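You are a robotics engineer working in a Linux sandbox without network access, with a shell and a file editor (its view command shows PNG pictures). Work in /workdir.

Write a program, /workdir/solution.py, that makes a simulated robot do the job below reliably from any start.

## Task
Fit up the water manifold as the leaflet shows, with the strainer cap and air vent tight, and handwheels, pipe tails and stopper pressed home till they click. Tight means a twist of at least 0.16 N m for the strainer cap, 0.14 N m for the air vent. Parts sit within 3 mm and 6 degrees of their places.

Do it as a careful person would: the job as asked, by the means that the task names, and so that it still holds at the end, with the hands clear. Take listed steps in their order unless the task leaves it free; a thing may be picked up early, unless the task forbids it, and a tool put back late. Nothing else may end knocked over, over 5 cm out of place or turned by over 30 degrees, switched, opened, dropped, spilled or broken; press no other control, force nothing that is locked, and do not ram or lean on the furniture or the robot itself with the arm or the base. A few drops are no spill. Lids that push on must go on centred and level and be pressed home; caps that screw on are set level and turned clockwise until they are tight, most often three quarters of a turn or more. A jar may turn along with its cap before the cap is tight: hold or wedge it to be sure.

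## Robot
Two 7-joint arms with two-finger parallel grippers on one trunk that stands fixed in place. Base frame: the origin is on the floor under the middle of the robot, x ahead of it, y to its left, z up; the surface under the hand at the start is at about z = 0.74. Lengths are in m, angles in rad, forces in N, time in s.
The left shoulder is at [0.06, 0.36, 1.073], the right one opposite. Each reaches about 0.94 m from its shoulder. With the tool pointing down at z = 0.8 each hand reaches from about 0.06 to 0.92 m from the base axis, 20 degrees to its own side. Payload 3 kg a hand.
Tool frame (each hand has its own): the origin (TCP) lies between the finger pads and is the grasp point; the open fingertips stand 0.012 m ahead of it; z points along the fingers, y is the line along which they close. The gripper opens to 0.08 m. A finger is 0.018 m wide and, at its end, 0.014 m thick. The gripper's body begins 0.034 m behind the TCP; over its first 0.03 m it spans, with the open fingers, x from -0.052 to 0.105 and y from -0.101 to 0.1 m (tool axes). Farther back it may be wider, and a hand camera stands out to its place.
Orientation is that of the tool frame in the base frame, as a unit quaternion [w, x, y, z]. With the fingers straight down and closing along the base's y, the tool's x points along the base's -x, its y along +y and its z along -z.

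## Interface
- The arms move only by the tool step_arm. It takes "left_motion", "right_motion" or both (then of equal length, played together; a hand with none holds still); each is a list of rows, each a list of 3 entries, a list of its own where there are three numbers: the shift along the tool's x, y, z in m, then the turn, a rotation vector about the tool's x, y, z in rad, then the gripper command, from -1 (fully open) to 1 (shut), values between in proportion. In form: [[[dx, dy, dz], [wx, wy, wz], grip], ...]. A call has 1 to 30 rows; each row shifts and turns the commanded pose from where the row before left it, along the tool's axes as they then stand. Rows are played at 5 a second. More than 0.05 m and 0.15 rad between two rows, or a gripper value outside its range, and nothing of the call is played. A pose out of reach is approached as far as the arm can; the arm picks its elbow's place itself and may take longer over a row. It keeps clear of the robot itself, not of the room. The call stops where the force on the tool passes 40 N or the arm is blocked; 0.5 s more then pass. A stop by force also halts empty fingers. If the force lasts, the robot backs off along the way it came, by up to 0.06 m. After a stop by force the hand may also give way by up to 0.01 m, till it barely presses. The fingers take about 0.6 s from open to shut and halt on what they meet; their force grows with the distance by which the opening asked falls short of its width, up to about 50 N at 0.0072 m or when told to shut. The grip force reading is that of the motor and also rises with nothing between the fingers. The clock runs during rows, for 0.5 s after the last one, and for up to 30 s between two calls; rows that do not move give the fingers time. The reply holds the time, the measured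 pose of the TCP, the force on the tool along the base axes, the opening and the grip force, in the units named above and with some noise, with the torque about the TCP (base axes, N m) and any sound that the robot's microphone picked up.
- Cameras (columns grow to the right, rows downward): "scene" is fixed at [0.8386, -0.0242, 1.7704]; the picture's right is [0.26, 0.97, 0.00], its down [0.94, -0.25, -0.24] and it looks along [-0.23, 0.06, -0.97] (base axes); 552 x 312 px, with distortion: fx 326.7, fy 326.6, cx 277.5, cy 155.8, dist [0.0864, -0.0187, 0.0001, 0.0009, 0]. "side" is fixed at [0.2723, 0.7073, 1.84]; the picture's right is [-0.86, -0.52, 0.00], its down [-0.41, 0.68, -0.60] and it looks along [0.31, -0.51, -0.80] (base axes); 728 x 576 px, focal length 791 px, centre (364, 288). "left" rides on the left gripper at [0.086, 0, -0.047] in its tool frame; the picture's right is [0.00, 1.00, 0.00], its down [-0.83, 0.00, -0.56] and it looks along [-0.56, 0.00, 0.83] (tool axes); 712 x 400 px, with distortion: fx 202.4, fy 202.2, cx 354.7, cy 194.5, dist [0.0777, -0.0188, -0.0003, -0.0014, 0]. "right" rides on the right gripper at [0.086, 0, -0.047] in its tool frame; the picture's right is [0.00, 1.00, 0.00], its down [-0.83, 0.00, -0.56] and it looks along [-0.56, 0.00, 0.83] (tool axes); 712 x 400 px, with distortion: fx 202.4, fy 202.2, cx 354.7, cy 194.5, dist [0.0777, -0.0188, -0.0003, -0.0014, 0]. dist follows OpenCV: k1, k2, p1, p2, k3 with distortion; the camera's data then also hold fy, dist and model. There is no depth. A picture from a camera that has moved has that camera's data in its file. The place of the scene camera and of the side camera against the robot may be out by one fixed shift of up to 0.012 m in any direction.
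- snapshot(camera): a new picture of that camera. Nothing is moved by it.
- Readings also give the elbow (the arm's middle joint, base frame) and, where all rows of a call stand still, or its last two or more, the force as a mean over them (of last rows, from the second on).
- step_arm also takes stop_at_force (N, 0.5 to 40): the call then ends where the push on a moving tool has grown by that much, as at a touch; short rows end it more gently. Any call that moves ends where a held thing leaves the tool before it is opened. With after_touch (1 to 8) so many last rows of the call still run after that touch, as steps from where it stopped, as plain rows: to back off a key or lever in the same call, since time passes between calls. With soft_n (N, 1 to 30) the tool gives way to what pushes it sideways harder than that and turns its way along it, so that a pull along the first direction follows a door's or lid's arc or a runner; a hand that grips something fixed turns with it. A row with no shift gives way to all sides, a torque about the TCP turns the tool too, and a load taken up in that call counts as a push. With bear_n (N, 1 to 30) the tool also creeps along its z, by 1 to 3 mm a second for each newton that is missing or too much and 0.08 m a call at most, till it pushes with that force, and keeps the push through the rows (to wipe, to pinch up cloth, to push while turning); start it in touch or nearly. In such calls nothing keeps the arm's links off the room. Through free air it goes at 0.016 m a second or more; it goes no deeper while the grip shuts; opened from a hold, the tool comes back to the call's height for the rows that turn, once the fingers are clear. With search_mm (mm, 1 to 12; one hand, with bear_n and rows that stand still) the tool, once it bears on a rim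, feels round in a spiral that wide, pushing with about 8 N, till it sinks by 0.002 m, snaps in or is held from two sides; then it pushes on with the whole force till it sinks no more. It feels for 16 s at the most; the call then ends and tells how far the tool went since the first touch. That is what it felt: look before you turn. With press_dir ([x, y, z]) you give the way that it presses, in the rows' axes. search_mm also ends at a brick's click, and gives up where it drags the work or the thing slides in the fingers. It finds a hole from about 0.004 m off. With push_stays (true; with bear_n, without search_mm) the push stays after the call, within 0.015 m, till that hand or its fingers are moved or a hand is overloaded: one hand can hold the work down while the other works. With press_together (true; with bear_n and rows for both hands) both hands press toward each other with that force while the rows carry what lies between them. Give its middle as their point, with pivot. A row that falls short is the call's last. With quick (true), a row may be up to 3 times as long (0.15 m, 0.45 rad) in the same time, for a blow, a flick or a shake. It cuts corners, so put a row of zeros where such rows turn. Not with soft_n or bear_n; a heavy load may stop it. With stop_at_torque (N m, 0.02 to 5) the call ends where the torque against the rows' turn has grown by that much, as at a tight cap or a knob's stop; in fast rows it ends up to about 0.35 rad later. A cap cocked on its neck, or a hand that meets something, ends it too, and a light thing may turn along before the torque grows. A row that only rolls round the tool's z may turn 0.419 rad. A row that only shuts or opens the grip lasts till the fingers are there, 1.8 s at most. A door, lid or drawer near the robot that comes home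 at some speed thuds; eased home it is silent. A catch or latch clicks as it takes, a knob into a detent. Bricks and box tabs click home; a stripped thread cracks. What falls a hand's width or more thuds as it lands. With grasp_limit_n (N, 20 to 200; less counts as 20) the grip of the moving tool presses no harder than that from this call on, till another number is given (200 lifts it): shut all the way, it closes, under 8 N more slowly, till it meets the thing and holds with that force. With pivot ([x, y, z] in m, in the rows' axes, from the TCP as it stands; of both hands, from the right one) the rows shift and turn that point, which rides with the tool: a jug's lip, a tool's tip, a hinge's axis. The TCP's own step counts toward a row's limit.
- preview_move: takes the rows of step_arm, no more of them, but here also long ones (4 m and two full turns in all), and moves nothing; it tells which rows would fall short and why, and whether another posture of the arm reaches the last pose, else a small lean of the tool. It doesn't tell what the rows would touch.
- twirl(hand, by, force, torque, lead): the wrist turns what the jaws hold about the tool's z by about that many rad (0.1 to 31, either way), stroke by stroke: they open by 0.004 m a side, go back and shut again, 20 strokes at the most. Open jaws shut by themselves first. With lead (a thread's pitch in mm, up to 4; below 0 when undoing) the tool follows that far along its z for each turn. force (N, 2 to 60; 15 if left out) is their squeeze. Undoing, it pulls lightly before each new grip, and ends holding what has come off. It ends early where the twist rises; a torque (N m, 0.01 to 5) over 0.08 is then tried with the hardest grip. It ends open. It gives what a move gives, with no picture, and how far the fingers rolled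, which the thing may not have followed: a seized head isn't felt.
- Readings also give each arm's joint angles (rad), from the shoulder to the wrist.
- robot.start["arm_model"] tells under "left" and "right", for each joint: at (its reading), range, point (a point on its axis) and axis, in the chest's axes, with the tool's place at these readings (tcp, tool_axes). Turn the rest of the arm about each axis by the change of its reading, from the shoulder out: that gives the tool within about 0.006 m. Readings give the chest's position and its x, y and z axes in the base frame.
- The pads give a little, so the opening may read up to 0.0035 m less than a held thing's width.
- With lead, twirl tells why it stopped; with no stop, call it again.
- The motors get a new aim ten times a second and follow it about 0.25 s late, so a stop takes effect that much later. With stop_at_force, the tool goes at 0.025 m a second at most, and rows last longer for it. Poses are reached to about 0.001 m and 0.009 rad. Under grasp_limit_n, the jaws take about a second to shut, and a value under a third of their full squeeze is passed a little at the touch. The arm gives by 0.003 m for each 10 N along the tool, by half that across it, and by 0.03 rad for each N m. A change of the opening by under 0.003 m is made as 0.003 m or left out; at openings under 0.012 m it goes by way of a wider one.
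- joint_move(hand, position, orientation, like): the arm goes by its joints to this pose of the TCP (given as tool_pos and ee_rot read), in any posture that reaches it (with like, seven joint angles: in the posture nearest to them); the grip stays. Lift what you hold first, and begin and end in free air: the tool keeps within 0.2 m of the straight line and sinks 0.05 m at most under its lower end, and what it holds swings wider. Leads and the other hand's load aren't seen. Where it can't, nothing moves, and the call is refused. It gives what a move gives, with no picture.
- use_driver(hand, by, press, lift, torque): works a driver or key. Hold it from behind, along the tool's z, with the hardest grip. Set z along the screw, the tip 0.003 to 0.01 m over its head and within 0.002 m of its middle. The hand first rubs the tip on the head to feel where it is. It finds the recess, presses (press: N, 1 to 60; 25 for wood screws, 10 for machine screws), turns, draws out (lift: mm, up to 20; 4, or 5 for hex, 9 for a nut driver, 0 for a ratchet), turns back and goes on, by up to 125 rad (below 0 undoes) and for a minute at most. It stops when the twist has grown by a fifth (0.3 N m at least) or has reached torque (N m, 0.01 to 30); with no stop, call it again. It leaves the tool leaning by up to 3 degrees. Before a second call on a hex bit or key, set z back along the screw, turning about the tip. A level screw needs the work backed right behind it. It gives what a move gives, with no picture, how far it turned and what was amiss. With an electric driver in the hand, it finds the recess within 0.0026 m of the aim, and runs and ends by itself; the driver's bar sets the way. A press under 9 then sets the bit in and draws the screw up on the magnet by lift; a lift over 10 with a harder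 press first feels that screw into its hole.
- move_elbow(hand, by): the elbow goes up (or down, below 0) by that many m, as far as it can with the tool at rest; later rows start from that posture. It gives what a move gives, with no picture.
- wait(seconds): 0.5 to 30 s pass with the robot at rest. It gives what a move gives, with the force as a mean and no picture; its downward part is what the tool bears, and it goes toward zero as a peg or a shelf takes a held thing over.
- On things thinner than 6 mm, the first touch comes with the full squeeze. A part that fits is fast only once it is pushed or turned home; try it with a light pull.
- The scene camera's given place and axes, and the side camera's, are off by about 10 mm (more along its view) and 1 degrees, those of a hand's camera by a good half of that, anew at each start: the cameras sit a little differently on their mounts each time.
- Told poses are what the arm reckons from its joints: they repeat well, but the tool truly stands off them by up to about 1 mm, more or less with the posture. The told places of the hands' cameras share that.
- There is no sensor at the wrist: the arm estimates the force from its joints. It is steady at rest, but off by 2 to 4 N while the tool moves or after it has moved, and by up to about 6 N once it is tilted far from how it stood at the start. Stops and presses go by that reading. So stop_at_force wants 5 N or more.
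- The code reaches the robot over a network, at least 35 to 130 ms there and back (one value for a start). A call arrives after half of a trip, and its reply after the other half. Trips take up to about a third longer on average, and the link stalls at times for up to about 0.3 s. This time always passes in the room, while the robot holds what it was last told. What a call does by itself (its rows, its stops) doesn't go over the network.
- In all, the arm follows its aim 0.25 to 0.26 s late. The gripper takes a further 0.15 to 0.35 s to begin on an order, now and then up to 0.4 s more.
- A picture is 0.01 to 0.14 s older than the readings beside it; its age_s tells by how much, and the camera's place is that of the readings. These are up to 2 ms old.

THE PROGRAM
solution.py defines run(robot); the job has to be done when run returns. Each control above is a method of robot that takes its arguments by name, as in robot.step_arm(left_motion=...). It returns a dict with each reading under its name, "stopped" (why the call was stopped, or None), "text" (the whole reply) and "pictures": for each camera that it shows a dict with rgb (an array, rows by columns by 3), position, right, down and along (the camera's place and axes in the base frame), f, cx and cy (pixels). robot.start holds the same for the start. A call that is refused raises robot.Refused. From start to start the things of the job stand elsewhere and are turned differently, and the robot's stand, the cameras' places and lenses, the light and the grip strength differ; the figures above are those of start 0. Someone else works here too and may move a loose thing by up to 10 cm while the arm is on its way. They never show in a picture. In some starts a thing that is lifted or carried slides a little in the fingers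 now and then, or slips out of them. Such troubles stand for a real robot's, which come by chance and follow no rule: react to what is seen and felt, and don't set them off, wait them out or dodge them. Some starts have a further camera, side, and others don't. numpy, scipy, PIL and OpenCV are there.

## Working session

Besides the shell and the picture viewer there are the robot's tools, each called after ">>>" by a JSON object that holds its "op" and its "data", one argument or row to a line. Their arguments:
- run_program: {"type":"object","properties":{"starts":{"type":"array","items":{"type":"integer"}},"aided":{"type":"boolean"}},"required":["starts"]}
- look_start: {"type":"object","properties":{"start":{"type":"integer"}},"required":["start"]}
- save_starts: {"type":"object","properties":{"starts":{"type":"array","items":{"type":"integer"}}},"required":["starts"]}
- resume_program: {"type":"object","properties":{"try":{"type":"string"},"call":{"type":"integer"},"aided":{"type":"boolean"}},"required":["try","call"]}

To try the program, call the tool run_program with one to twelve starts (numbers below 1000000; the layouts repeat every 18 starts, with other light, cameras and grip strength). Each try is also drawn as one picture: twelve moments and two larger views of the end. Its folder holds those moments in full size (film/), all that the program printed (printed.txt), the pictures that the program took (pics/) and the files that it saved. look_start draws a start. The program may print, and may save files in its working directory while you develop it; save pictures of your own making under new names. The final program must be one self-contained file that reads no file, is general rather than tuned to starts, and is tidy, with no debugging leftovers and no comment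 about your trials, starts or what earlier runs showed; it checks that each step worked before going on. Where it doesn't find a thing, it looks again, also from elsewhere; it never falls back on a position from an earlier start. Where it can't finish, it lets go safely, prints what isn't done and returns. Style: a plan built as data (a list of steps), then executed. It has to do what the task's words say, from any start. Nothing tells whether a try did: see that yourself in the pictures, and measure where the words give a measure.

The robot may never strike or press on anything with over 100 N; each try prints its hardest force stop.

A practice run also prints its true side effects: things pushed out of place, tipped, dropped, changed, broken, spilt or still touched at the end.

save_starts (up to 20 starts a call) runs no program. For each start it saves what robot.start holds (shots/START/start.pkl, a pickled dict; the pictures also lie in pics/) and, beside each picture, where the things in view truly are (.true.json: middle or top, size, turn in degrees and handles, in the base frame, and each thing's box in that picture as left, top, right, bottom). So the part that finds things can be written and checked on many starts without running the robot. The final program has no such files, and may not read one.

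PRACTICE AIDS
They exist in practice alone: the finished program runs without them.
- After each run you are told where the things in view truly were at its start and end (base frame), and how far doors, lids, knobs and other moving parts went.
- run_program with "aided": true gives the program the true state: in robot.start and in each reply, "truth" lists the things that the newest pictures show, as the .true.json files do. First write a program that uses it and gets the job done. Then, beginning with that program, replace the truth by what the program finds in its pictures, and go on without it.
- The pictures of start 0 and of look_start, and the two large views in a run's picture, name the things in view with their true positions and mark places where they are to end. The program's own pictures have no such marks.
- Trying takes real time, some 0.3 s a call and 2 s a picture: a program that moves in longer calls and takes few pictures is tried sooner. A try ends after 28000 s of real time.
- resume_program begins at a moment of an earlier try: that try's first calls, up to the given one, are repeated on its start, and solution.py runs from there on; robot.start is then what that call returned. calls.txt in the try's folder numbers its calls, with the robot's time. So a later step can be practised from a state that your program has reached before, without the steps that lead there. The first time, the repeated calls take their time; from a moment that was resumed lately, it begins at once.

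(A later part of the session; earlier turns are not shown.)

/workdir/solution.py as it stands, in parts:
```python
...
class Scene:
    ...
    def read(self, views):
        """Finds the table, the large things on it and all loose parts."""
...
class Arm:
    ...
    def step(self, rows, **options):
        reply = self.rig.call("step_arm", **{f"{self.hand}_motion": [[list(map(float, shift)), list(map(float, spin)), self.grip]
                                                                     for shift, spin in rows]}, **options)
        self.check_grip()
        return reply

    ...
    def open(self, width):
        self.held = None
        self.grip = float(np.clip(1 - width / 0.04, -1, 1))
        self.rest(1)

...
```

```bash
cd /workdir; sed -n 123,142p runs/068_start271/log.txt | sed -e 's/step_arm //; s/ \+/ /g' | cut -c1-160 | grep -i -E "yellow|Setback"; python - <<'EOF'
import ast,re,collections
src=open('solution.py').read(); t=ast.parse(src)
names=collections.Counter(re.findall(r'[A-Za-z_]\w*',src))
defs=set()
for n in ast.walk(t):
    if isinstance(n,(ast.FunctionDef,ast.ClassDef)): defs.add(n.name)
    if isinstance(n,(ast.Import,ast.ImportFrom)):
        for a in n.names: defs.add(a.asname or a.name)
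for n in t.body:
    if isinstance(n,ast.Assign):
        for x in ast.walk(n.targets[0]):
            if isinstance(x,ast.Name): defs.add(x.id)
print([d for d in defs if names[d]<2])
for f in ast.walk(t):
    if isinstance(f,ast.FunctionDef):
        st={x.id for x in ast.walk(f) if isinstance(x,ast.Name) and isinstance(x.ctx,ast.Store)}|{a.arg for a in f.args.args}
        ld={x.id for x in ast.walk(f) if isinstance(x,ast.Name) and isinstance(x.ctx,ast.Load)}
        u=st-ld-{'_','self'}
        if u: print(f.name,u)
EOF
sed -n 60,330p solution.py
```

```text
[250|754] take left yellow handwheel [741. 374.2 762.9] yaw -70 tilt 10.0 cost 1.3 w 32/48
Setback: the fingers shut at 0 mm on the yellow handwheel; trying again.
[291|836] survey -> manifold [ 659.94 -145.79 740. ] z[0. 0. 1.] stopper [645.0, -466.0, 759.0]; yellow handwheel [675.0, 336.0, 754.0]; black handwheel [650.0,
[291|836] fit ==================== yellow handwheel
[296|869] take left yellow handwheel [675.2 336.2 763. ] yaw -110 tilt 10.0 cost 1.4 w 32/48
['__matmul__', '__getitem__', '__add__', 'run']
    return np.sign(residuals) * np.sqrt(np.log1p(residuals ** 2))


# ---------------------------------------------------------------- pictures

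# Each colour is a few clusters: share, then middle and spread of
# (log red/green, log blue/green, log green) once the table's wood looks like WOOD.
WOOD = np.array([210.0, 180.0, 160.0], np.float32)
COLOURS = {
    "wood": [(0.45, 0.18, -0.16, 5.18, 0.025, 0.035, 0.13), (0.5, 0.14, -0.10, 5.24, 0.02, 0.03, 0.12),
             (0.1, 0.18, -0.17, 4.75, 0.04, 0.05, 0.25)],
    "board": [(0.1, -0.19, -0.10, 4.55, 0.04, 0.035, 0.25), (0.9, -0.17, -0.08, 4.99, 0.035, 0.035, 0.17)],
    "white": [(0.8, 0.04, 0.03, 5.38, 0.025, 0.035, 0.15)],
    "pale": [(0.2, 0.04, 0.0, 5.05, 0.035, 0.05, 0.13)],
    "grey": [(0.1, -0.17, -0.11, 4.09, 0.05, 0.04, 0.18), (0.45, -0.11, -0.07, 4.37, 0.05, 0.035, 0.17)],
    "dun": [(0.08, 0.125, -0.10, 4.53, 0.035, 0.035, 0.13)],
    "black": [(0.3, -0.12, -0.06, 3.5, 0.07, 0.07, 0.26), (0.15, 0.01, 0.0, 3.7, 0.06, 0.05, 0.3),
              (0.6, 0.04, 0.04, 4.35, 0.04, 0.04, 0.27)],
    "brass": [(0.2, 0.0, -0.61, 4.37, 0.06, 0.10, 0.2), (0.08, 0.34, -0.79, 4.41, 0.05, 0.13, 0.21),
              (0.2, 0.27, -0.57, 4.74, 0.04, 0.07, 0.2), (0.38, 0.22, -0.48, 5.08, 0.04, 0.05, 0.21),
              (0.14, 0.09, -0.29, 5.46, 0.04, 0.12, 0.12)],
    "bore": [(0.3, 0.45, -0.8, 3.4, 0.12, 0.3, 0.3)],
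    "blue": [(0.6, -0.48, 0.56, 4.29, 0.12, 0.08, 0.35), (0.4, -0.26, 0.44, 4.4, 0.09, 0.08, 0.4)],
    "green": [(0.5, -0.76, -0.60, 4.5, 0.11, 0.07, 0.35), (0.5, -0.57, -0.46, 4.85, 0.10, 0.07, 0.3)],
    "yellow": [(0.6, 0.29, -1.39, 4.8, 0.05, 0.18, 0.28), (0.3, 0.26, -1.04, 4.96, 0.04, 0.12, 0.3),
               (0.15, 0.17, -0.75, 5.35, 0.05, 0.14, 0.16)],
    "red": [(0.6, 0.71, -0.54, 4.31, 0.12, 0.17, 0.46), (0.3, 0.8, -0.05, 3.9, 0.2, 0.1, 0.35)],
    "neutral": [],
    "collar": [],
    "mesh": [],
}
# Edges, shade and highlights of the first colour pass for the second, which then counts this much.
KIN = {("yellow", "brass"): 0.75, ("yellow", "bore"): 0.7, ("brass", "yellow"): 0.3, ("black", "grey"): 0.55, ("white", "pale"): 1.0,
       ("grey", "black"): 1.0, ("grey", "dun"): 1.0, ("grey", "pale"): 1.0,
       ("collar", "white"): 1.0, ("collar", "pale"): 1.0, ("collar", "dun"): 1.0, ("collar", "black"): 0.5,
       ("mesh", "grey"): 1.0, ("mesh", "black"): 1.0, ("mesh", "dun"): 0.6, ("mesh", "pale"): 1.0, ("mesh", "white"): 0.6,
       ("neutral", "white"): 1.0, ("neutral", "pale"): 1.0, ("neutral", "black"): 1.0, ("neutral", "grey"): 1.0}
SHADE = {name: index for index, name in enumerate(COLOURS)}


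class Camera:
    """What is learnt about a hand camera: how it sits on the hand and how it tints."""

    def __init__(self):
        self.told_place = np.array([0.086, 0.0, -0.047])
        self.told_axes = frame(np.array([-0.562, 0, 0.827]), np.array([0, 1.0, 0]))
        self.mount = np.zeros(6)
        self.tint = np.ones(3, np.float32)
        self.exposure = 1.0


class View:
    """One picture of a hand camera, with the pose and opening of that hand."""

    def __init__(self, picture, camera, opening):
        self.camera, self.opening = camera, opening
        self.rgb = np.asarray(picture["rgb"])
        self.focal = np.array([picture["f"], picture.get("fy", picture["f"])])
        self.centre = np.array([picture["cx"], picture["cy"]])
        self.dist = picture.get("dist", [0.0] * 5)
        self.told_place = np.array(picture["position"], float)
        u, _, vt = np.linalg.svd(np.array([picture["right"], picture["down"], picture["along"]]).T)
        self.told_axes = u @ vt
        self.nearest = np.full(self.rgb.shape[:2], np.inf, np.float32)
        self.remount()

    def remount(self):
        self.place = self.told_place + self.told_axes @ self.camera.mount[:3]
        self.axes = self.told_axes @ turn(self.camera.mount[3:])
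        self.tool_axes = self.told_axes @ self.camera.told_axes.T
        self.tool_place = self.told_place - self.tool_axes @ self.camera.told_place

    def _bend(self, x, y):
        k1, k2, p1, p2 = self.dist[:4]
        r2 = np.minimum(x * x + y * y, 4.2)
        return 1 + k1 * r2 + k2 * r2 * r2, 2 * p1 * x * y + p2 * (r2 + 2 * x * x), p1 * (r2 + 2 * y * y) + 2 * p2 * x * y

    def project(self, points):
        local = (points - self.place) @ self.axes
        depth = np.maximum(local[..., 2], 1e-3)
        x, y = np.clip(local[..., 0] / depth, -5, 5), np.clip(local[..., 1] / depth, -5, 5)
        scale, dx, dy = self._bend(x, y)
        return np.stack([x * scale + dx, y * scale + dy], -1) * self.focal + self.centre

    def rays(self, pixels):
        """Directions in the camera's axes."""
        bent = (pixels - self.centre) / self.focal
        x, y = bent[..., 0], bent[..., 1]
        for _ in range(12):
            scale, dx, dy = self._bend(x, y)
            x, y = (bent[..., 0] - dx) / scale, (bent[..., 1] - dy) / scale
        return np.stack([x, y, np.ones_like(x)], -1)

    def table_colours(self):
        """The colours seen in the direction of the table."""
        spots = grid(np.arange(0.45, 0.85, 0.005), np.arange(-0.5, 0.5, 0.005), [TABLE])
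        pixels = self.project(spots.reshape(-1, 3))
        return self.rgb[self.cells(pixels[self.free[self.cells(pixels)] > 0])].astype(np.float32)

    @cached_property
    def free(self):
        """1 where the picture shows the room and not the hand itself."""
        mask = np.zeros(self.rgb.shape[:2], np.uint8)
        mask[2:-2, 2:-2] = 1
        hidden = finger_boxes(self.opening) + [((-0.02, y, -0.05), (0.022, y + 0.03, -0.032)) for y in np.arange(-0.12, 0.1, 0.03)]
        for low, high in hidden:
            corners = grid(*zip(np.subtract(low, 0.7 * MM), np.add(high, 0.7 * MM))).reshape(-1, 3)
            pixels = self.project(self.tool_place + corners @ self.tool_axes.T)
            cv2.fillConvexPoly(mask, cv2.convexHull(np.round(pixels).astype(np.int32)), 0)
        return mask

    @cached_property
    def shades(self):
        """For each pixel, how likely each colour is, from 0 to 255."""
        seen = self.table_colours()
        wood = seen[wood_like(seen / self.camera.tint)]
        if len(wood) > 600:
            self.camera.exposure = float(np.median(wood[:, 1]) / WOOD[1])
        smooth = cv2.GaussianBlur(self.rgb, (0, 0), 0.6).astype(np.float32)
        red, green, blue = cv2.split(np.log(smooth / (self.camera.tint * self.camera.exposure) + 8))
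        warmth, coolness = red - green, blue - green
        burnt = smooth[..., 0] > 250
        likely = np.zeros((len(COLOURS),) + green.shape, np.float32)
        for name, clusters in COLOURS.items():
            for share, *numbers in clusters:
                traits = np.where(burnt, np.maximum(warmth, numbers[0]), warmth), coolness, green
                apart = 1 + sum(((t - m) / s) ** 2 for t, m, s in zip(traits, numbers[:3], numbers[3:])) / 6
                likely[SHADE[name]] += share / math.prod(numbers[3:]) / (np.square(np.square(apart)) * np.sqrt(apart))
        likely *= 255 / (likely.sum(0) + 1e-3)
        shades = likely.copy()
        for (name, kin), share in KIN.items():
            shades[SHADE[name]] += share * likely[SHADE[kin]]
        return shades.astype(np.uint8)

    @cached_property
    def slopes(self):
        """How fast the colour changes from column to column, and from row to row."""
        smooth = np.log(cv2.GaussianBlur(self.rgb.astype(np.float32), (0, 0), 0.8) + 20)
        return cv2.Sobel(smooth, -1, 1, 0) / 8, cv2.Sobel(smooth, -1, 0, 1) / 8

    def screen(self, skin):
        """Notes how near the things with these points on their skins stand, since they hide what is behind them."""
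        self.nearest[:] = np.inf
        distance = np.linalg.norm(skin - self.place, axis=1)
        ahead = np.flatnonzero((skin - self.place) @ self.axes[:, 2] > 0.4 * distance)
        ahead = ahead[np.argsort(-distance[ahead])]
        for pixel, far in zip(np.round(self.project(skin[ahead])).astype(int).tolist(), distance[ahead].tolist()):
            cv2.circle(self.nearest, pixel, int(2.5 + 0.55 / far), far, -1)

    def shows(self, points):
        cells = self.cells(self.project(points))
        return (self.free[cells] > 0) & (np.linalg.norm(points - self.place, axis=-1) < self.nearest[cells] + 0.012)

    def cells(self, pixels):
        """Row and column indices of these pixels; those outside fall on the picture's masked border."""
        whole = (pixels + 0.5).astype(np.int32)
        return np.clip(whole[..., 1], 0, self.rgb.shape[0] - 1), np.clip(whole[..., 0], 0, self.rgb.shape[1] - 1)


def finger_boxes(opening):
    """The fingers as boxes (lowest and highest corner) in the tool's axes."""
    boxes = []
    for inner, outer, back, front in ((0, 0.0145, -0.008, 0.0125), (0.002, 0.021, -0.020, -0.008), (0.002, 0.027, -0.036, -0.020)):
        for side in (1, -1):
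            low, high = sorted(side * (opening / 2 + y) for y in (inner, outer))
            boxes.append(((-0.010, low, back), (0.010, high, front)))
    return boxes


def sample(image, pixels):
    """The image at these (column, row) places, zero outside it."""
    flat = pixels.reshape(-1, 2).astype(np.float32)
    rows = np.resize(flat, (len(flat) // 1000 + 1, 1000, 2))
    values = cv2.remap(image, rows, None, cv2.INTER_LINEAR)
    return values.reshape((-1,) + image.shape[2:])[:len(flat)].reshape(pixels.shape[:-1] + image.shape[2:])


def wood_like(rgb):
    red, green, blue = np.moveaxis(rgb.astype(np.float32), -1, 0)
    return (red > 1.07 * green) & (red < 1.3 * green) & (blue > 0.75 * green) & (blue < 0.98 * green) & (green > 95)


def grain_map(view, table):
    """The table's grain as seen from above, and where the view shows it well."""
    pixels = view.project(table)
    column, row = pixels[..., 0], pixels[..., 1]
    offset = table - view.place
    distance = np.linalg.norm(offset, axis=-1)
    good = (abs(column - 356) < 336) & (row > 3) & (row < 340) & ((row < 245) | (abs(column - 356) < 50))
    good &= (offset @ view.axes[:, 2] > 0.5 * distance) & (-offset[..., 2] > 0.55 * distance)
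    rgb = sample(view.rgb, pixels)
    good &= cv2.blur((wood_like(rgb / view.camera.tint) | (rgb[..., 0] > 250)).astype(np.float32), (15, 15)) > 0.6
    grey = np.log(rgb.mean(-1, dtype=np.float32) + 10)
    grain = cv2.GaussianBlur(grey, (0, 0), 1) - cv2.GaussianBlur(grey, (0, 0), 5)
    return grain, cv2.erode(good.astype(np.uint8), np.ones((31, 31), np.uint8))


def grain_matches(views, reach):
    """Pairs of rays from two views to the same spot of the table."""
    table = grid(np.arange(0.28, 1.0, MM), np.arange(-0.66, 0.66, MM), [TABLE])[:, :, 0]
    maps = [grain_map(view, table) for view in views]
    half, edge, found = 12, 12 + reach, []
    for i, (grain, good) in enumerate(maps):
        corners = cv2.goodFeaturesToTrack(grain, 80, 0.02, 20, mask=good, blockSize=9)
        for c, r in [] if corners is None else corners.reshape(-1, 2).astype(int):
            if min(r, c) < edge or r >= grain.shape[0] - edge or c >= grain.shape[1] - edge:
                continue
            patch = grain[r - half:r + half + 1, c - half:c + half + 1]
            for j, (other, other_good) in enumerate(maps):
                if j == i or not other_good[r, c]:
                    continue
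                fit = cv2.matchTemplate(other[r - edge:r + edge + 1, c - edge:c + edge + 1], patch, cv2.TM_CCOEFF_NORMED)
                _, best, _, (b, a) = cv2.minMaxLoc(fit)
                if best > 0.78 and min(a, b) > 0 and max(a, b) < 2 * reach:
                    shift = [a + peak_offset(*fit[a - 1:a + 2, b]) - reach, b + peak_offset(*fit[a, b - 1:b + 2]) - reach, 0]
                    found.append((i, j, views[i].project(table[r, c]), views[j].project(table[r, c] + np.array(shift) * MM)))
    if len(found) < 40:
        raise Trouble("too little of the table's grain was seen to set up the cameras")
    first, second, here, there = (np.array(column) for column in zip(*found))
    for k, view in enumerate(views):
        here[first == k] = view.rays(here[first == k])[:, :2]
        there[second == k] = view.rays(there[second == k])[:, :2]
    return (first, np.c_[here, np.ones(len(here))]), (second, np.c_[there, np.ones(len(there))])


def peak_offset(before, at, after):
    return 0.5 * (before - after) / np.minimum(before - 2 * at + after, -1e-9)


def calibrate(views, cameras):
    """Finds how the cameras sit on their mounts: the table's grain must coincide in all views."""
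    def on_table(index, rays):
        places = np.array([view.place for view in views])[index]
        rays = np.einsum("nij,nj->ni", np.array([view.axes for view in views])[index], rays)
        return places[:, :2] + rays[:, :2] * ((TABLE - places[:, 2]) / rays[:, 2])[:, None]

    def residuals(mounts, pairs):
        for camera, mount in zip(cameras, mounts.reshape(-1, 6)):
            camera.mount = mount
        for view in views:
            view.remount()
        return np.r_[softened((on_table(*pairs[0]) - on_table(*pairs[1])).ravel() / (0.4 * MM)), mounts / 0.01]

    mounts = np.zeros(6 * len(cameras))
    for reach in (28, 6, 4):
        pairs = grain_matches(views, reach)
        mounts = least_squares(residuals, mounts, args=(pairs,), x_scale=1e-3, max_nfev=30).x
        residuals(mounts, pairs)


def balance(views, cameras):
    """Finds each camera's colour cast from the wood of the table, the commonest warm colour in view."""
    for camera in cameras:
        seen = np.vstack([view.table_colours() for view in views if view.camera is camera])
        seen = seen[(seen.max(1) < 250) & (seen[:, 1] > 90)]
        warmth = seen[:, 0] / (seen[:, 2] + 1)
        wood = (warmth > np.quantile(warmth, 0.5)) & (warmth < np.quantile(warmth, 0.85))
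        for _ in range(3):
            camera.tint = np.median(seen[wood] / seen[wood, 1:2], 0) / (WOOD / WOOD[1])
            wood = wood_like(seen / camera.tint)


# ---------------------------------------------------------------- shapes, and fitting them to pictures

@dataclass
class Probes:
    """Points on edges, the way out across each edge, and the colour that lies inside."""
    points: np.ndarray
    normals: np.ndarray
    shades: np.ndarray
```

>>> {"op": "run_program", "data": {
  "starts": [282,283,284,285,286,287,288,289,290,291,292,293]
}}

```text
start 282: the program ran to its end; ended at 1493 s after 585 calls; force stops 1, the hardest at 42 N; side effects: none; picture: runs/069_start282/film.png
truly, at the start (base frame, m): water manifold middle [0.684, -0.096, 0.776], turned 179.0 degrees; strainer middle [0.757, 0.248, 0.776], turned -88.0 degrees; strainer cap middle [0.723, 0.16, 0.763], turned -82.0 degrees; air vent middle [0.723, 0.1, 0.762], turned 85.0 degrees; handwheel middle [0.832, 0.008, 0.753], turned 67.0 degrees; pipe tail middle [0.705, -0.49, 0.798], turned -90.0 degrees; handwheel middle [0.682, 0.241, 0.761], turned -88.0 degrees; pipe tail middle [0.625, -0.36, 0.798], turned -90.0 degrees; handwheel middle [0.608, 0.265, 0.761], turned 142.0 degrees; pipe tail middle [0.705, -0.36, 0.798], turned -90.0 degrees; handwheel middle [0.655, 0.144, 0.761], turned -34.0 degrees; blanking stopper middle [0.648, -0.479, 0.758], turned 0.0 degrees; valve parts board middle [0.694, 0.181, 0.744], turned -88.0 degrees; pipe board middle [0.705, -0.42, 0.752], turned -90.0 degrees
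truly, at the end (base frame, m): water manifold middle [0.684, -0.095, 0.776], turned 179.0 degrees; strainer middle [0.802, -0.133, 0.792], turned -89.0 degrees; strainer cap middle [0.803, -0.133, 0.812], turned -73.0 degrees; air vent middle [0.558, -0.127, 0.822], turned 64.0 degrees; handwheel middle [0.751, -0.132, 0.816], turned 80.0 degrees; pipe tail middle [0.753, -0.062, 0.834], turned -91.0 degrees; handwheel middle [0.703, -0.131, 0.816], turned 47.0 degrees; pipe tail middle [0.705, -0.061, 0.834], turned -92.0 degrees; handwheel middle [0.655, -0.13, 0.816], turned -110.0 degrees; pipe tail middle [0.657, -0.06, 0.834], turned -89.0 degrees; handwheel middle [0.607, -0.129, 0.816], turned -36.0 degrees; blanking stopper middle [0.609, -0.059, 0.805], turned -119.0 degrees; pipe board middle [0.705, -0.42, 0.752], turned -90.0 degrees; orange work t-shirt middle [0.662, -0.719, 0.784], its own corners (two of the hem, then the upper outer ends) [[0.67, -0.812, 0.743], [0.644, -0.708, 0.742], [0.791, -0.799, 0.752], [0.603, -0.787, 0.741]], the middle of its top edge [0.694, -0.608, 0.745], 12% lying open; valve parts board middle [0.694, 0.181, 0.744], turned -88.0 degrees
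Setback: the blue handwheel is no longer between the fingers; trying again.
Setback: the green handwheel is no longer between the fingers; trying again.
Setback: the stopper is no longer between the fingers; trying again.
The manifold is fitted up.

start 283: the program ran to its end; ended at 1034 s after 385 calls; force stops 2, the hardest at 44 N; side effects: none; picture: runs/069_start283/film.png
truly, at the start (base frame, m): water manifold middle [0.609, -0.061, 0.776], turned 4.0 degrees; strainer middle [0.707, 0.309, 0.776], turned -86.0 degrees; strainer cap middle [0.712, 0.239, 0.763], turned -86.0 degrees; air vent middle [0.806, 0.304, 0.754], turned 91.0 degrees; handwheel middle [0.575, 0.238, 0.761], turned -24.0 degrees; pipe tail middle [0.616, -0.446, 0.798], turned -100.0 degrees; handwheel middle [0.654, 0.239, 0.761], turned 132.0 degrees; pipe tail middle [0.559, -0.304, 0.798], turned -100.0 degrees; handwheel middle [0.648, 0.074, 0.753], turned -40.0 degrees; pipe tail middle [0.638, -0.318, 0.798], turned -100.0 degrees; handwheel middle [0.628, 0.304, 0.761], turned 32.0 degrees; blanking stopper middle [0.613, -0.349, 0.759], turned -38.0 degrees; valve parts board middle [0.647, 0.24, 0.744], turned -86.0 degrees; pipe board middle [0.628, -0.377, 0.752], turned -100.0 degrees; leaflet middle [0.892, -0.059, 0.873], turned -89.0 degrees
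truly, at the end (base frame, m): water manifold middle [0.608, -0.06, 0.776], turned 4.0 degrees; strainer cap middle [0.486, -0.034, 0.812], turned -87.0 degrees; air vent middle [0.731, -0.017, 0.822], turned 106.0 degrees; handwheel middle [0.538, -0.03, 0.816], turned 74.0 degrees; pipe tail middle [0.543, -0.1, 0.834], turned -103.0 degrees; handwheel middle [0.586, -0.027, 0.816], turned 126.0 degrees; pipe tail middle [0.591, -0.097, 0.834], turned -103.0 degrees; handwheel middle [0.634, -0.024, 0.816], turned -1.0 degrees; pipe tail middle [0.639, -0.093, 0.834], turned -103.0 degrees; handwheel middle [0.682, -0.02, 0.816], turned 20.0 degrees; blanking stopper middle [0.687, -0.09, 0.805], turned -51.0 degrees; orange work t-shirt middle [0.612, -0.669, 0.784], its own corners (two of the hem, then the upper outer ends) [[0.62, -0.762, 0.743], [0.594, -0.658, 0.742], [0.741, -0.749, 0.752], [0.553, -0.737, 0.741]], the middle of its top edge [0.644, -0.558, 0.745], 12% lying open; pipe board middle [0.628, -0.377, 0.752], turned -100.0 degrees; valve parts board middle [0.647, 0.24, 0.744], turned -86.0 degrees
Setback: the strainer cap is no longer between the fingers; trying again.
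The manifold is fitted up.

start 284: the program ran to its end; ended at 1804 s after 666 calls; force stops 3, the hardest at 46 N; side effects: none; picture: runs/069_start284/film.png
truly, at the start (base frame, m): water manifold middle [0.628, -0.146, 0.776], turned -7.0 degrees; strainer middle [0.66, 0.216, 0.776], turned 170.0 degrees; strainer cap middle [0.709, 0.161, 0.763], turned -93.0 degrees; air vent middle [0.72, 0.352, 0.754], turned -44.0 degrees; handwheel middle [0.814, 0.035, 0.753], turned -26.0 degrees; pipe tail middle [0.664, -0.515, 0.798], turned -94.0 degrees; handwheel middle [0.66, 0.269, 0.761], turned 11.0 degrees; pipe tail middle [0.594, -0.379, 0.798], turned -94.0 degrees; handwheel middle [0.888, 0.123, 0.753], turned 171.0 degrees; pipe tail middle [0.674, -0.385, 0.798], turned -94.0 degrees; handwheel middle [0.765, 0.198, 0.761], turned 18.0 degrees; blanking stopper middle [0.714, -0.389, 0.759], turned -62.0 degrees; valve parts board middle [0.705, 0.2, 0.744], turned -90.0 degrees; pipe board middle [0.67, -0.445, 0.752], turned -94.0 degrees; leaflet middle [0.967, -0.115, 0.873], turned -89.0 degrees
truly, at the end (base frame, m): water manifold middle [0.628, -0.145, 0.776], turned -7.0 degrees; strainer middle [0.514, -0.096, 0.792], turned 64.0 degrees; strainer cap middle [0.513, -0.095, 0.812], turned -89.0 degrees; air vent middle [0.756, -0.126, 0.822], turned 96.0 degrees; handwheel middle [0.565, -0.102, 0.816], turned 132.0 degrees; pipe tail middle [0.556, -0.171, 0.834], turned -97.0 degrees; handwheel middle [0.613, -0.108, 0.816], turned 107.0 degrees; pipe tail middle [0.604, -0.177, 0.834], turned -97.0 degrees; handwheel middle [0.66, -0.114, 0.816], turned 101.0 degrees; pipe tail middle [0.651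, -0.183, 0.834], turned -96.0 degrees; handwheel middle [0.708, -0.12, 0.816], turned -41.0 degrees; blanking stopper middle [0.699, -0.189, 0.805], turned -92.0 degrees; pipe board middle [0.67, -0.445, 0.752], turned -94.0 degrees; orange work t-shirt middle [0.662, -0.718, 0.784], its own corners (two of the hem, then the upper outer ends) [[0.67, -0.812, 0.743], [0.644, -0.708, 0.742], [0.791, -0.799, 0.752], [0.603, -0.787, 0.741]], the middle of its top edge [0.694, -0.608, 0.745], 12% lying open; valve parts board middle [0.705, 0.2, 0.744], turned -90.0 degrees
Setback: the strainer is no longer between the fingers; trying again.
Setback: the green handwheel is no longer between the fingers; trying again.
Setback: the green handwheel is no longer between the fingers; trying again.
Setback: the fingers met something on the way down to the yellow handwheel; trying again.
The manifold is fitted up.

start 285: the program ran to its end; ended at 939 s after 340 calls; force stops 1, the hardest at 41 N; side effects: none; picture: runs/069_start285/film.png
truly, at the start (base frame, m): water manifold middle [0.621, -0.037, 0.776], turned 161.0 degrees; strainer middle [0.642, 0.311, 0.776], turned 164.0 degrees; strainer cap middle [0.77, 0.245, 0.763], turned -90.0 degrees; air vent middle [0.729, 0.357, 0.762], turned -1.0 degrees; handwheel middle [0.782, 0.184, 0.761], turned -152.0 degrees; pipe tail middle [0.688, -0.458, 0.798], turned -82.0 degrees; handwheel middle [0.635, 0.255, 0.761], turned -177.0 degrees; pipe tail middle [0.591, -0.341, 0.798], turned -82.0 degrees; handwheel middle [0.693, 0.134, 0.761], turned 180.0 degrees; pipe tail middle [0.67, -0.329, 0.798], turned -82.0 degrees; handwheel middle [0.693, 0.259, 0.761], turned 75.0 degrees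; blanking stopper middle [0.616, -0.426, 0.758], turned 3.0 degrees; valve parts board middle [0.705, 0.25, 0.744], turned -90.0 degrees; pipe board middle [0.679, -0.389, 0.752], turned -82.0 degrees
truly, at the end (base frame, m): water manifold middle [0.621, -0.037, 0.776], turned 160.0 degrees; strainer middle [0.723, -0.11, 0.792], turned -128.0 degrees; strainer cap middle [0.723, -0.11, 0.812], turned -172.0 degrees; air vent middle [0.492, -0.028, 0.822], turned 83.0 degrees; handwheel middle [0.674, -0.093, 0.816], turned -143.0 degrees; pipe tail middle [0.697, -0.027, 0.834], turned -82.0 degrees; handwheel middle [0.628, -0.077, 0.816], turned -179.0 degrees; pipe tail middle [0.652, -0.011, 0.834], turned -82.0 degrees; handwheel middle [0.583, -0.061, 0.816], turned 179.0 degrees; pipe tail middle [0.607, 0.005, 0.834], turned -81.0 degrees; handwheel middle [0.538, -0.045, 0.816], turned 73.0 degrees; blanking stopper middle [0.561, 0.021, 0.805], turned -69.0 degrees; orange work t-shirt middle [0.662, -0.669, 0.784], its own corners (two of the hem, then the upper outer ends) [[0.67, -0.762, 0.743], [0.644, -0.658, 0.742], [0.791, -0.749, 0.752], [0.603, -0.737, 0.741]], the middle of its top edge [0.694, -0.558, 0.745], 12% lying open; pipe board middle [0.679, -0.389, 0.752], turned -82.0 degrees; valve parts board middle [0.705, 0.25, 0.744], turned -90.0 degrees
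The manifold is fitted up.

start 286: the program ran to its end; ended at 1311 s after 501 calls; force stops 4, the hardest at 43 N; side effects: none; picture: runs/069_start286/film.png
truly, at the start (base frame, m): water manifold middle [0.744, 0.002, 0.776], turned 93.0 degrees; strainer middle [0.745, 0.361, 0.776], turned 141.0 degrees; strainer cap middle [0.663, 0.236, 0.763], turned -63.0 degrees; air vent middle [0.714, 0.534, 0.754], turned 86.0 degrees; handwheel middle [0.592, 0.129, 0.753], turned 125.0 degrees; pipe tail middle [0.705, -0.39, 0.798], turned -90.0 degrees; handwheel middle [0.77, 0.281, 0.761], turned 21.0 degrees; pipe tail middle [0.625, -0.26, 0.798], turned -90.0 degrees; handwheel middle [0.882, 0.292, 0.753], turned 10.0 degrees; pipe tail middle [0.705, -0.26, 0.798], turned -90.0 degrees; handwheel middle [0.65, 0.306, 0.761], turned -73.0 degrees; blanking stopper middle [0.656, -0.329, 0.759], turned 52.0 degrees; pipe board middle [0.705, -0.32, 0.752], turned -90.0 degrees; valve parts board middle [0.705, 0.3, 0.744], turned -90.0 degrees; leaflet middle [0.965, -0.011, 0.873], turned -91.0 degrees
truly, at the end (base frame, m): water manifold middle [0.743, 0.003, 0.776], turned 93.0 degrees; strainer middle [0.715, -0.118, 0.792], turned 170.0 degrees; strainer cap middle [0.714, -0.118, 0.812], turned -64.0 degrees; air vent middle [0.701, 0.126, 0.822], turned 37.0 degrees; handwheel middle [0.711, -0.066, 0.816], turned -177.0 degrees; pipe tail middle [0.781, -0.063, 0.834], turned -61.0 degrees; handwheel middle [0.709, -0.018, 0.816], turned -31.0 degrees; pipe tail middle [0.779, -0.015, 0.834], turned -166.0 degrees; handwheel middle [0.706, 0.029, 0.816], turned -177.0 degrees; pipe tail middle [0.776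, 0.033, 0.834], turned -101.0 degrees; handwheel middle [0.704, 0.077, 0.816], turned -125.0 degrees; blanking stopper middle [0.774, 0.081, 0.805], turned -73.0 degrees; orange work t-shirt middle [0.662, -0.618, 0.784], its own corners (two of the hem, then the upper outer ends) [[0.67, -0.712, 0.743], [0.644, -0.608, 0.742], [0.791, -0.699, 0.752], [0.603, -0.687, 0.741]], the middle of its top edge [0.694, -0.508, 0.745], 12% lying open; pipe board middle [0.705, -0.32, 0.752], turned -90.0 degrees; valve parts board middle [0.705, 0.3, 0.744], turned -90.0 degrees
Setback: the air vent is no longer between the fingers; trying again.
Setback: the blue pipe tail is no longer between the fingers; trying again.
The manifold is fitted up.

start 287: the program ran to its end; ended at 3735 s after 1430 calls; force stops 3, the hardest at 43 N; side effects: none; picture: runs/069_start287/film.png
truly, at the start (base frame, m): water manifold middle [0.693, 0.017, 0.776], turned 172.0 degrees; strainer middle [0.82, 0.415, 0.776], turned -90.0 degrees; strainer cap middle [0.82, 0.345, 0.763], turned -90.0 degrees; air vent middle [0.559, 0.277, 0.754], turned -129.0 degrees; handwheel middle [0.943, 0.292, 0.753], turned 149.0 degrees; pipe tail middle [0.714, -0.384, 0.798], turned -90.0 degrees; handwheel middle [0.824, 0.285, 0.761], turned -58.0 degrees; pipe tail middle [0.634, -0.254, 0.798], turned -90.0 degrees; handwheel middle [0.879, 0.506, 0.753], turned -165.0 degrees; pipe tail middle [0.714, -0.254, 0.798], turned -90.0 degrees; handwheel middle [0.692, 0.316, 0.761], turned 102.0 degrees; blanking stopper middle [0.773, -0.294, 0.759], turned 57.0 degrees; pipe board middle [0.714, -0.314, 0.752], turned -90.0 degrees; valve parts board middle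 [0.755, 0.35, 0.744], turned -90.0 degrees; leaflet middle [0.988, -0.001, 0.873], turned -89.0 degrees; orange work t-shirt middle [0.712, -0.569, 0.784], its own corners (two of the hem, then the upper outer ends) [[0.72, -0.662, 0.743], [0.694, -0.558, 0.742], [0.841, -0.649, 0.752], [0.653, -0.637, 0.741]], the middle of its top edge [0.744, -0.458, 0.745], 12% lying open
truly, at the end (base frame, m): water manifold middle [0.674, 0.009, 0.776], turned 175.0 degrees; strainer middle [0.79, -0.037, 0.792], turned -159.0 degrees; strainer cap middle [0.79, -0.037, 0.812], turned -96.0 degrees; air vent middle [0.546, -0.014, 0.822], turned 106.0 degrees; handwheel middle [0.738, -0.032, 0.816], turned -26.0 degrees; pipe tail middle [0.745, 0.037, 0.834], turned -163.0 degrees; handwheel middle [0.691, -0.028, 0.816], turned -60.0 degrees; pipe tail middle [0.697, 0.042, 0.834], turned -102.0 degrees; handwheel middle [0.643, -0.023, 0.816], turned -7.0 degrees; pipe tail middle [0.649, 0.046, 0.834], turned -91.0 degrees; handwheel middle [0.595, -0.019, 0.816], turned 101.0 degrees; blanking stopper middle [0.207, 0.066, 0.056], turned -97.0 degrees; orange work t-shirt middle [0.712, -0.569, 0.784], its own corners (two of the hem, then the upper outer ends) [[0.72, -0.662, 0.743], [0.694, -0.558, 0.742], [0.841, -0.649, 0.752], [0.653, -0.637, 0.741]], the middle of its top edge [0.744, -0.458, 0.745], 12% lying open; valve parts board middle [0.755, 0.35, 0.744], turned -90.0 degrees; pipe board middle [0.714, -0.314, 0.752], turned -90.0 degrees
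Setback: the blue handwheel is no longer between the fingers; trying again.
Setback: the stopper is no longer between the fingers; trying again.
Setback: the stopper is nowhere to be seen; trying again.
Setback: the stopper is nowhere to be seen; trying again.
Setback: the stopper is nowhere to be seen; trying again.
Setback: the stopper is nowhere to be seen; trying again.
Setback: the stopper is nowhere to be seen; trying again.
Setback: the stopper is nowhere to be seen; trying again.
Setback: the stopper is nowhere to be seen; trying again.
Setback: the stopper is nowhere to be seen; trying again.
Setback: the stopper is nowhere to be seen; trying again.
Setback: the stopper is nowhere to be seen; trying again.
Setback: the stopper is nowhere to be seen; trying again.
Setback: the fingers shut at 0 mm on the stopper; trying again.
Setback: the stopper is nowhere to be seen; trying again.
Stopping: the stopper is nowhere to be seen.
Not fitted: stopper.

start 288: the program ran to its end; ended at 1426 s after 540 calls; force stops 1, the hardest at 40 N; side effects: none; picture: runs/069_start288/film.png
truly, at the start (base frame, m): water manifold middle [0.77, -0.012, 0.776], turned 98.0 degrees; strainer middle [0.808, 0.264, 0.776], turned -117.0 degrees; strainer cap middle [0.731, 0.248, 0.763], turned -21.0 degrees; air vent middle [0.64, 0.331, 0.762], turned -91.0 degrees; handwheel middle [0.858, 0.231, 0.761], turned -133.0 degrees; pipe tail middle [0.755, -0.39, 0.798], turned -90.0 degrees; handwheel middle [0.723, 0.344, 0.761], turned 88.0 degrees; pipe tail middle [0.675, -0.26, 0.798], turned -90.0 degrees; handwheel middle [0.653, 0.381, 0.761], turned -148.0 degrees; pipe tail middle [0.755, -0.26, 0.798], turned -90.0 degrees; handwheel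 middle [0.823, 0.32, 0.761], turned -47.0 degrees; blanking stopper middle [0.693, -0.358, 0.758], turned 12.0 degrees; pipe board middle [0.755, -0.32, 0.752], turned -90.0 degrees
truly, at the end (base frame, m): water manifold middle [0.77, -0.012, 0.776], turned 98.0 degrees; strainer middle [0.752, -0.135, 0.792], turned -99.0 degrees; strainer cap middle [0.752, -0.136, 0.812], turned -23.0 degrees; air vent middle [0.718, 0.107, 0.822], turned 111.0 degrees; handwheel middle [0.744, -0.084, 0.816], turned -159.0 degrees; pipe tail middle [0.814, -0.075, 0.834], turned -95.0 degrees; handwheel middle [0.738, -0.037, 0.816], turned 96.0 degrees; pipe tail middle [0.807, -0.027, 0.834], turned -110.0 degrees; handwheel middle [0.731, 0.011, 0.816], turned -145.0 degrees; pipe tail middle [0.801, 0.02, 0.834], turned -113.0 degrees; handwheel middle [0.725, 0.058, 0.816], turned -49.0 degrees; blanking stopper middle [0.794, 0.068, 0.805], turned -34.0 degrees; orange work t-shirt middle [0.712, -0.619, 0.784], its own corners (two of the hem, then the upper outer ends) [[0.72, -0.712, 0.743], [0.694, -0.608, 0.742], [0.841, -0.699, 0.752], [0.653, -0.687, 0.741]], the middle of its top edge [0.744, -0.508, 0.745], 12% lying open; pipe board middle [0.755, -0.32, 0.752], turned -90.0 degrees; valve parts board middle [0.755, 0.315, 0.744], turned -96.0 degrees
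Setback: the stopper is no longer between the fingers; trying again.
Setback: the stopper could not be brought into a hand; trying again.
The manifold is fitted up.

start 289: the program ran to its end; ended at 1218 s after 450 calls; force stops 3, the hardest at 42 N; side effects: none; picture: runs/069_start289/film.png
truly, at the start (base frame, m): water manifold middle [0.659, -0.146, 0.776], turned -9.0 degrees; strainer middle [0.734, 0.236, 0.776], turned -83.0 degrees; strainer cap middle [0.742, 0.166, 0.763], turned -83.0 degrees; air vent middle [0.807, 0.299, 0.754], turned 118.0 degrees; handwheel middle [0.584, -0.021, 0.753], turned 85.0 degrees; pipe tail middle [0.69, -0.498, 0.798], turned -94.0 degrees; handwheel middle [0.686, 0.218, 0.761], turned 26.0 degrees; pipe tail middle [0.62, -0.362, 0.798], turned -94.0 degrees; handwheel middle [0.739, 0.374, 0.753], turned -78.0 degrees; pipe tail middle [0.7, -0.368, 0.798], turned -94.0 degrees; handwheel middle [0.649, 0.147, 0.761], turned 102.0 degrees; blanking stopper middle [0.644, -0.466, 0.759], turned 24.0 degrees; valve parts board middle [0.677, 0.163, 0.744], turned -83.0 degrees; pipe board middle [0.695, -0.428, 0.752], turned -94.0 degrees
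truly, at the end (base frame, m): water manifold middle [0.659, -0.146, 0.776], turned -8.0 degrees; strainer middle [0.545, -0.094, 0.792], turned -83.0 degrees; strainer cap middle [0.545, -0.094, 0.812], turned -75.0 degrees; air vent middle [0.787, -0.13, 0.822], turned 132.0 degrees; handwheel middle [0.596, -0.102, 0.816], turned -29.0 degrees; pipe tail middle [0.586, -0.171, 0.834], turned -95.0 degrees; handwheel middle [0.644, -0.109, 0.816], turned 22.0 degrees; pipe tail middle [0.634, -0.178, 0.834], turned -96.0 degrees; handwheel middle [0.691, -0.116, 0.816], turned -51.0 degrees; pipe tail middle [0.681, -0.185, 0.834], turned -96.0 degrees; handwheel middle [0.739, -0.123, 0.816], turned 90.0 degrees; blanking stopper middle [0.729, -0.192, 0.805], turned -56.0 degrees; pipe board middle [0.695, -0.428, 0.752], turned -94.0 degrees; orange work t-shirt middle [0.662, -0.719, 0.784], its own corners (two of the hem, then the upper outer ends) [[0.67, -0.812, 0.743], [0.644, -0.708, 0.742], [0.791, -0.799, 0.752], [0.603, -0.787, 0.741]], the middle of its top edge [0.694, -0.608, 0.745], 12% lying open; valve parts board middle [0.677, 0.163, 0.744], turned -83.0 degrees
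Setback: the blue handwheel is no longer between the fingers; trying again.
The manifold is fitted up.

start 290: the program ran to its end; ended at 892 s after 339 calls; force stops 0; side effects: none; picture: runs/069_start290/film.png
truly, at the start (base frame, m): water manifold middle [0.567, -0.051, 0.776], turned -4.0 degrees; strainer middle [0.651, 0.263, 0.776], turned -18.0 degrees; strainer cap middle [0.709, 0.257, 0.763], turned 160.0 degrees; air vent middle [0.627, 0.134, 0.762], turned 160.0 degrees; handwheel middle [0.481, 0.1, 0.753], turned 86.0 degrees; pipe tail middle [0.664, -0.45, 0.798], turned -81.0 degrees; handwheel middle [0.641, 0.305, 0.761], turned -91.0 degrees; pipe tail middle [0.564, -0.335, 0.798], turned -81.0 degrees; handwheel middle [0.77, 0.295, 0.761], turned 143.0 degrees; pipe tail middle [0.643, -0.322, 0.798], turned -81.0 degrees; handwheel middle [0.695, 0.193, 0.761], turned -118.0 degrees; blanking stopper middle [0.612, -0.41, 0.759], turned 69.0 degrees; valve parts board middle [0.65, 0.245, 0.744], turned -91.0 degrees; pipe board middle [0.653, -0.381, 0.752], turned -81.0 degrees; leaflet middle [0.914, -0.077, 0.873], turned -88.0 degrees
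truly, at the end (base frame, m): water manifold middle [0.567, -0.051, 0.776], turned -4.0 degrees; strainer middle [0.449, -0.008, 0.792], turned -19.0 degrees; strainer cap middle [0.45, -0.008, 0.812], turned 158.0 degrees; air vent middle [0.694, -0.025, 0.822], turned 143.0 degrees; handwheel middle [0.501, -0.011, 0.816], turned 74.0 degrees; pipe tail middle [0.497, -0.081, 0.834], turned -81.0 degrees; handwheel middle [0.549, -0.015, 0.816], turned -93.0 degrees; pipe tail middle [0.544, -0.085, 0.834], turned -84.0 degrees; handwheel middle [0.597, -0.018, 0.816], turned 142.0 degrees; pipe tail middle [0.592, -0.088, 0.834], turned -80.0 degrees; handwheel middle [0.645, -0.021, 0.816], turned -119.0 degrees; blanking stopper middle [0.64, -0.091, 0.805], turned -67.0 degrees; orange work t-shirt middle [0.612, -0.669, 0.784], its own corners (two of the hem, then the upper outer ends) [[0.62, -0.762, 0.743], [0.594, -0.658, 0.742], [0.741, -0.749, 0.752], [0.553, -0.737, 0.741]], the middle of its top edge [0.644, -0.558, 0.745], 12% lying open; pipe board middle [0.653, -0.382, 0.752], turned -81.0 degrees; valve parts board middle [0.65, 0.245, 0.744], turned -91.0 degrees
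The manifold is fitted up.

start 291: the program ran to its end; ended at 936 s after 351 calls; force stops 2, the hardest at 44 N; side effects: none; picture: runs/069_start291/film.png
truly, at the start (base frame, m): water manifold middle [0.6, -0.013, 0.776], turned 161.0 degrees; strainer middle [0.693, 0.343, 0.776], turned -69.0 degrees; strainer cap middle [0.7, 0.28, 0.763], turned -14.0 degrees; air vent middle [0.753, 0.319, 0.762], turned 8.0 degrees; handwheel middle [0.597, 0.396, 0.761], turned -61.0 degrees; pipe tail middle [0.619, -0.407, 0.798], turned -102.0 degrees; handwheel middle [0.652, 0.359, 0.761], turned -89.0 degrees; pipe tail middle [0.568, -0.263, 0.798], turned -102.0 degrees; handwheel middle [0.867, 0.313, 0.753], turned -62.0 degrees; pipe tail middle [0.646, -0.28, 0.798], turned -102.0 degrees; handwheel middle [0.597, 0.285, 0.761], turned -34.0 degrees; blanking stopper middle [0.632, -0.32, 0.759], turned -17.0 degrees; pipe board middle [0.634, -0.339, 0.752], turned -102.0 degrees; valve parts board middle [0.663, 0.3, 0.744], turned -89.0 degrees; leaflet middle [0.92, -0.034, 0.873], turned -91.0 degrees
truly, at the end (base frame, m): water manifold middle [0.6, -0.014, 0.776], turned 161.0 degrees; strainer middle [0.702, -0.086, 0.792], turned -70.0 degrees; strainer cap middle [0.702, -0.086, 0.812], turned -20.0 degrees; air vent middle [0.471, -0.005, 0.822], turned 100.0 degrees; handwheel middle [0.653, -0.069, 0.816], turned -63.0 degrees; pipe tail middle [0.676, -0.003, 0.834], turned -103.0 degrees; handwheel middle [0.608, -0.053, 0.816], turned -91.0 degrees; pipe tail middle [0.631, 0.013, 0.834], turned -103.0 degrees; handwheel middle [0.562, -0.037, 0.816], turned 177.0 degrees; pipe tail middle [0.586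, 0.029, 0.834], turned -103.0 degrees; handwheel middle [0.517, -0.022, 0.816], turned -36.0 degrees; blanking stopper middle [0.54, 0.045, 0.805], turned -170.0 degrees; orange work t-shirt middle [0.612, -0.619, 0.784], its own corners (two of the hem, then the upper outer ends) [[0.62, -0.712, 0.743], [0.594, -0.608, 0.742], [0.741, -0.699, 0.752], [0.553, -0.687, 0.741]], the middle of its top edge [0.644, -0.508, 0.745], 12% lying open; pipe board middle [0.634, -0.339, 0.752], turned -102.0 degrees; valve parts board middle [0.663, 0.3, 0.744], turned -89.0 degrees
truly, parts that move: green trial tile slides from 0 (shut) to 4 (open) mm: 0 at the start, 0 to 0 on the way, 0 at the end
The manifold is fitted up.

start 292: the program ran to its end; ended at 1462 s after 577 calls; force stops 2, the hardest at 45 N; side effects: none; picture: runs/069_start292/film.png
truly, at the start (base frame, m): water manifold middle [0.594, -0.153, 0.776], turned -168.0 degrees; strainer middle [0.681, 0.091, 0.776], turned -57.0 degrees; strainer cap middle [0.591, 0.213, 0.763], turned 112.0 degrees; air vent middle [0.598, 0.298, 0.754], turned -103.0 degrees; handwheel middle [0.417, 0.03, 0.753], turned 117.0 degrees; pipe tail middle [0.635, -0.548, 0.798], turned -96.0 degrees; handwheel middle [0.646, 0.209, 0.761], turned -86.0 degrees; pipe tail middle [0.569, -0.411, 0.798], turned -96.0 degrees; handwheel middle [0.627, 0.033, 0.761], turned 45.0 degrees; pipe tail middle [0.649, -0.419, 0.798], turned -96.0 degrees; handwheel middle [0.6, 0.108, 0.761], turned 118.0 degrees; blanking stopper middle [0.611, -0.498, 0.759], turned -18.0 degrees; valve parts board middle [0.659, 0.15, 0.744], turned -86.0 degrees; pipe board middle [0.643, -0.479, 0.752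], turned -96.0 degrees; leaflet middle [0.921, -0.187, 0.873], turned -90.0 degrees
truly, at the end (base frame, m): water manifold middle [0.592, -0.15, 0.776], turned -170.0 degrees; strainer middle [0.716, -0.163, 0.792], turned -65.0 degrees; strainer cap middle [0.716, -0.163, 0.812], turned 107.0 degrees; air vent middle [0.475, -0.207, 0.822], turned -114.0 degrees; handwheel middle [0.665, -0.172, 0.816], turned 95.0 degrees; pipe tail middle [0.653, -0.103, 0.834], turned -101.0 degrees; handwheel middle [0.618, -0.181, 0.816], turned 12.0 degrees; pipe tail middle [0.605, -0.112, 0.834], turned -102.0 degrees; handwheel middle [0.571, -0.189, 0.816], turned 44.0 degrees; pipe tail middle [0.558, -0.12, 0.834], turned 148.0 degrees; handwheel middle [0.523, -0.198, 0.816], turned 117.0 degrees; blanking stopper middle [0.511, -0.129, 0.805], turned -4.0 degrees; pipe board middle [0.643, -0.479, 0.752], turned -96.0 degrees; orange work t-shirt middle [0.612, -0.769, 0.784], its own corners (two of the hem, then the upper outer ends) [[0.62, -0.862, 0.743], [0.594, -0.758, 0.742], [0.741, -0.849, 0.752], [0.553, -0.837, 0.741]], the middle of its top edge [0.644, -0.658, 0.745], 12% lying open; valve parts board middle [0.66, 0.15, 0.744], turned -86.0 degrees
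Setback: the strainer is no longer between the fingers; trying again.
Setback: the yellow pipe tail is no longer between the fingers; trying again.
Setback: the yellow pipe tail did not click; trying again.
The manifold is fitted up.

start 293: the program ran to its end; ended at 982 s after 374 calls; force stops 0; side effects: none; picture: runs/069_start293/film.png
truly, at the start (base frame, m): water manifold middle [0.598, -0.178, 0.776], turned 166.0 degrees; strainer middle [0.683, 0.14, 0.776], turned -53.0 degrees; strainer cap middle [0.601, 0.087, 0.763], turned -169.0 degrees; air vent middle [0.802, 0.139, 0.756], turned -18.0 degrees; handwheel middle [0.565, 0.27, 0.753], turned 75.0 degrees; pipe tail middle [0.622, -0.546, 0.798], turned -94.0 degrees; handwheel middle [0.591, 0.166, 0.761], turned -93.0 degrees; pipe tail middle [0.552, -0.41, 0.798], turned -94.0 degrees; handwheel middle [0.466, -0.01, 0.753], turned 40.0 degrees; pipe tail middle [0.632, -0.416, 0.798], turned -94.0 degrees; handwheel middle [0.664, 0.084, 0.761], turned -140.0 degrees; blanking stopper middle [0.673, -0.459, 0.759], turned 132.0 degrees; valve parts board middle [0.659, 0.099, 0.744], turned -89.0 degrees; pipe board middle [0.627, -0.476, 0.752], turned -94.0 degrees; leaflet middle [0.9, -0.165, 0.873], turned -91.0 degrees
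truly, at the end (base frame, m): water manifold middle [0.598, -0.178, 0.776], turned 166.0 degrees; strainer middle [0.705, -0.242, 0.792], turned -24.0 degrees; strainer cap middle [0.705, -0.241, 0.812], turned -172.0 degrees; air vent middle [0.468, -0.18, 0.822], turned -50.0 degrees; handwheel middle [0.655, -0.228, 0.816], turned 153.0 degrees; pipe tail middle [0.672, -0.16, 0.834], turned -96.0 degrees; handwheel middle [0.608, -0.216, 0.816], turned -95.0 degrees; pipe tail middle [0.626, -0.149, 0.834], turned -96.0 degrees; handwheel middle [0.562, -0.205, 0.816], turned 8.0 degrees; pipe tail middle [0.579, -0.137, 0.834], turned -97.0 degrees; handwheel middle [0.515, -0.193, 0.816], turned -142.0 degrees; blanking stopper middle [0.533, -0.125, 0.805], turned -67.0 degrees; pipe board middle [0.627, -0.476, 0.752], turned -94.0 degrees; orange work t-shirt middle [0.612, -0.768, 0.784], its own corners (two of the hem, then the upper outer ends) [[0.62, -0.862, 0.743], [0.594, -0.758, 0.742], [0.741, -0.849, 0.752], [0.553, -0.837, 0.741]], the middle of its top edge [0.644, -0.658, 0.745], 12% lying open
Setback: the air vent is no longer between the fingers; trying again.
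The manifold is fitted up.
```

```bash
cd /workdir; cp solution.py tmp/final_069.py; ls runs/069_start287 | head; grep -n -i -E "left the tool|thud" runs/069_start287/calls.txt | cut -c1-260; head -3 runs/069_start287/calls.txt | cut -c1-300
```

```text
calls.txt
film
film.png
pics
printed.txt
solution.py
1 2.4 s step_arm
2 3.4 s move_elbow
3 4.2 s step_arm
```

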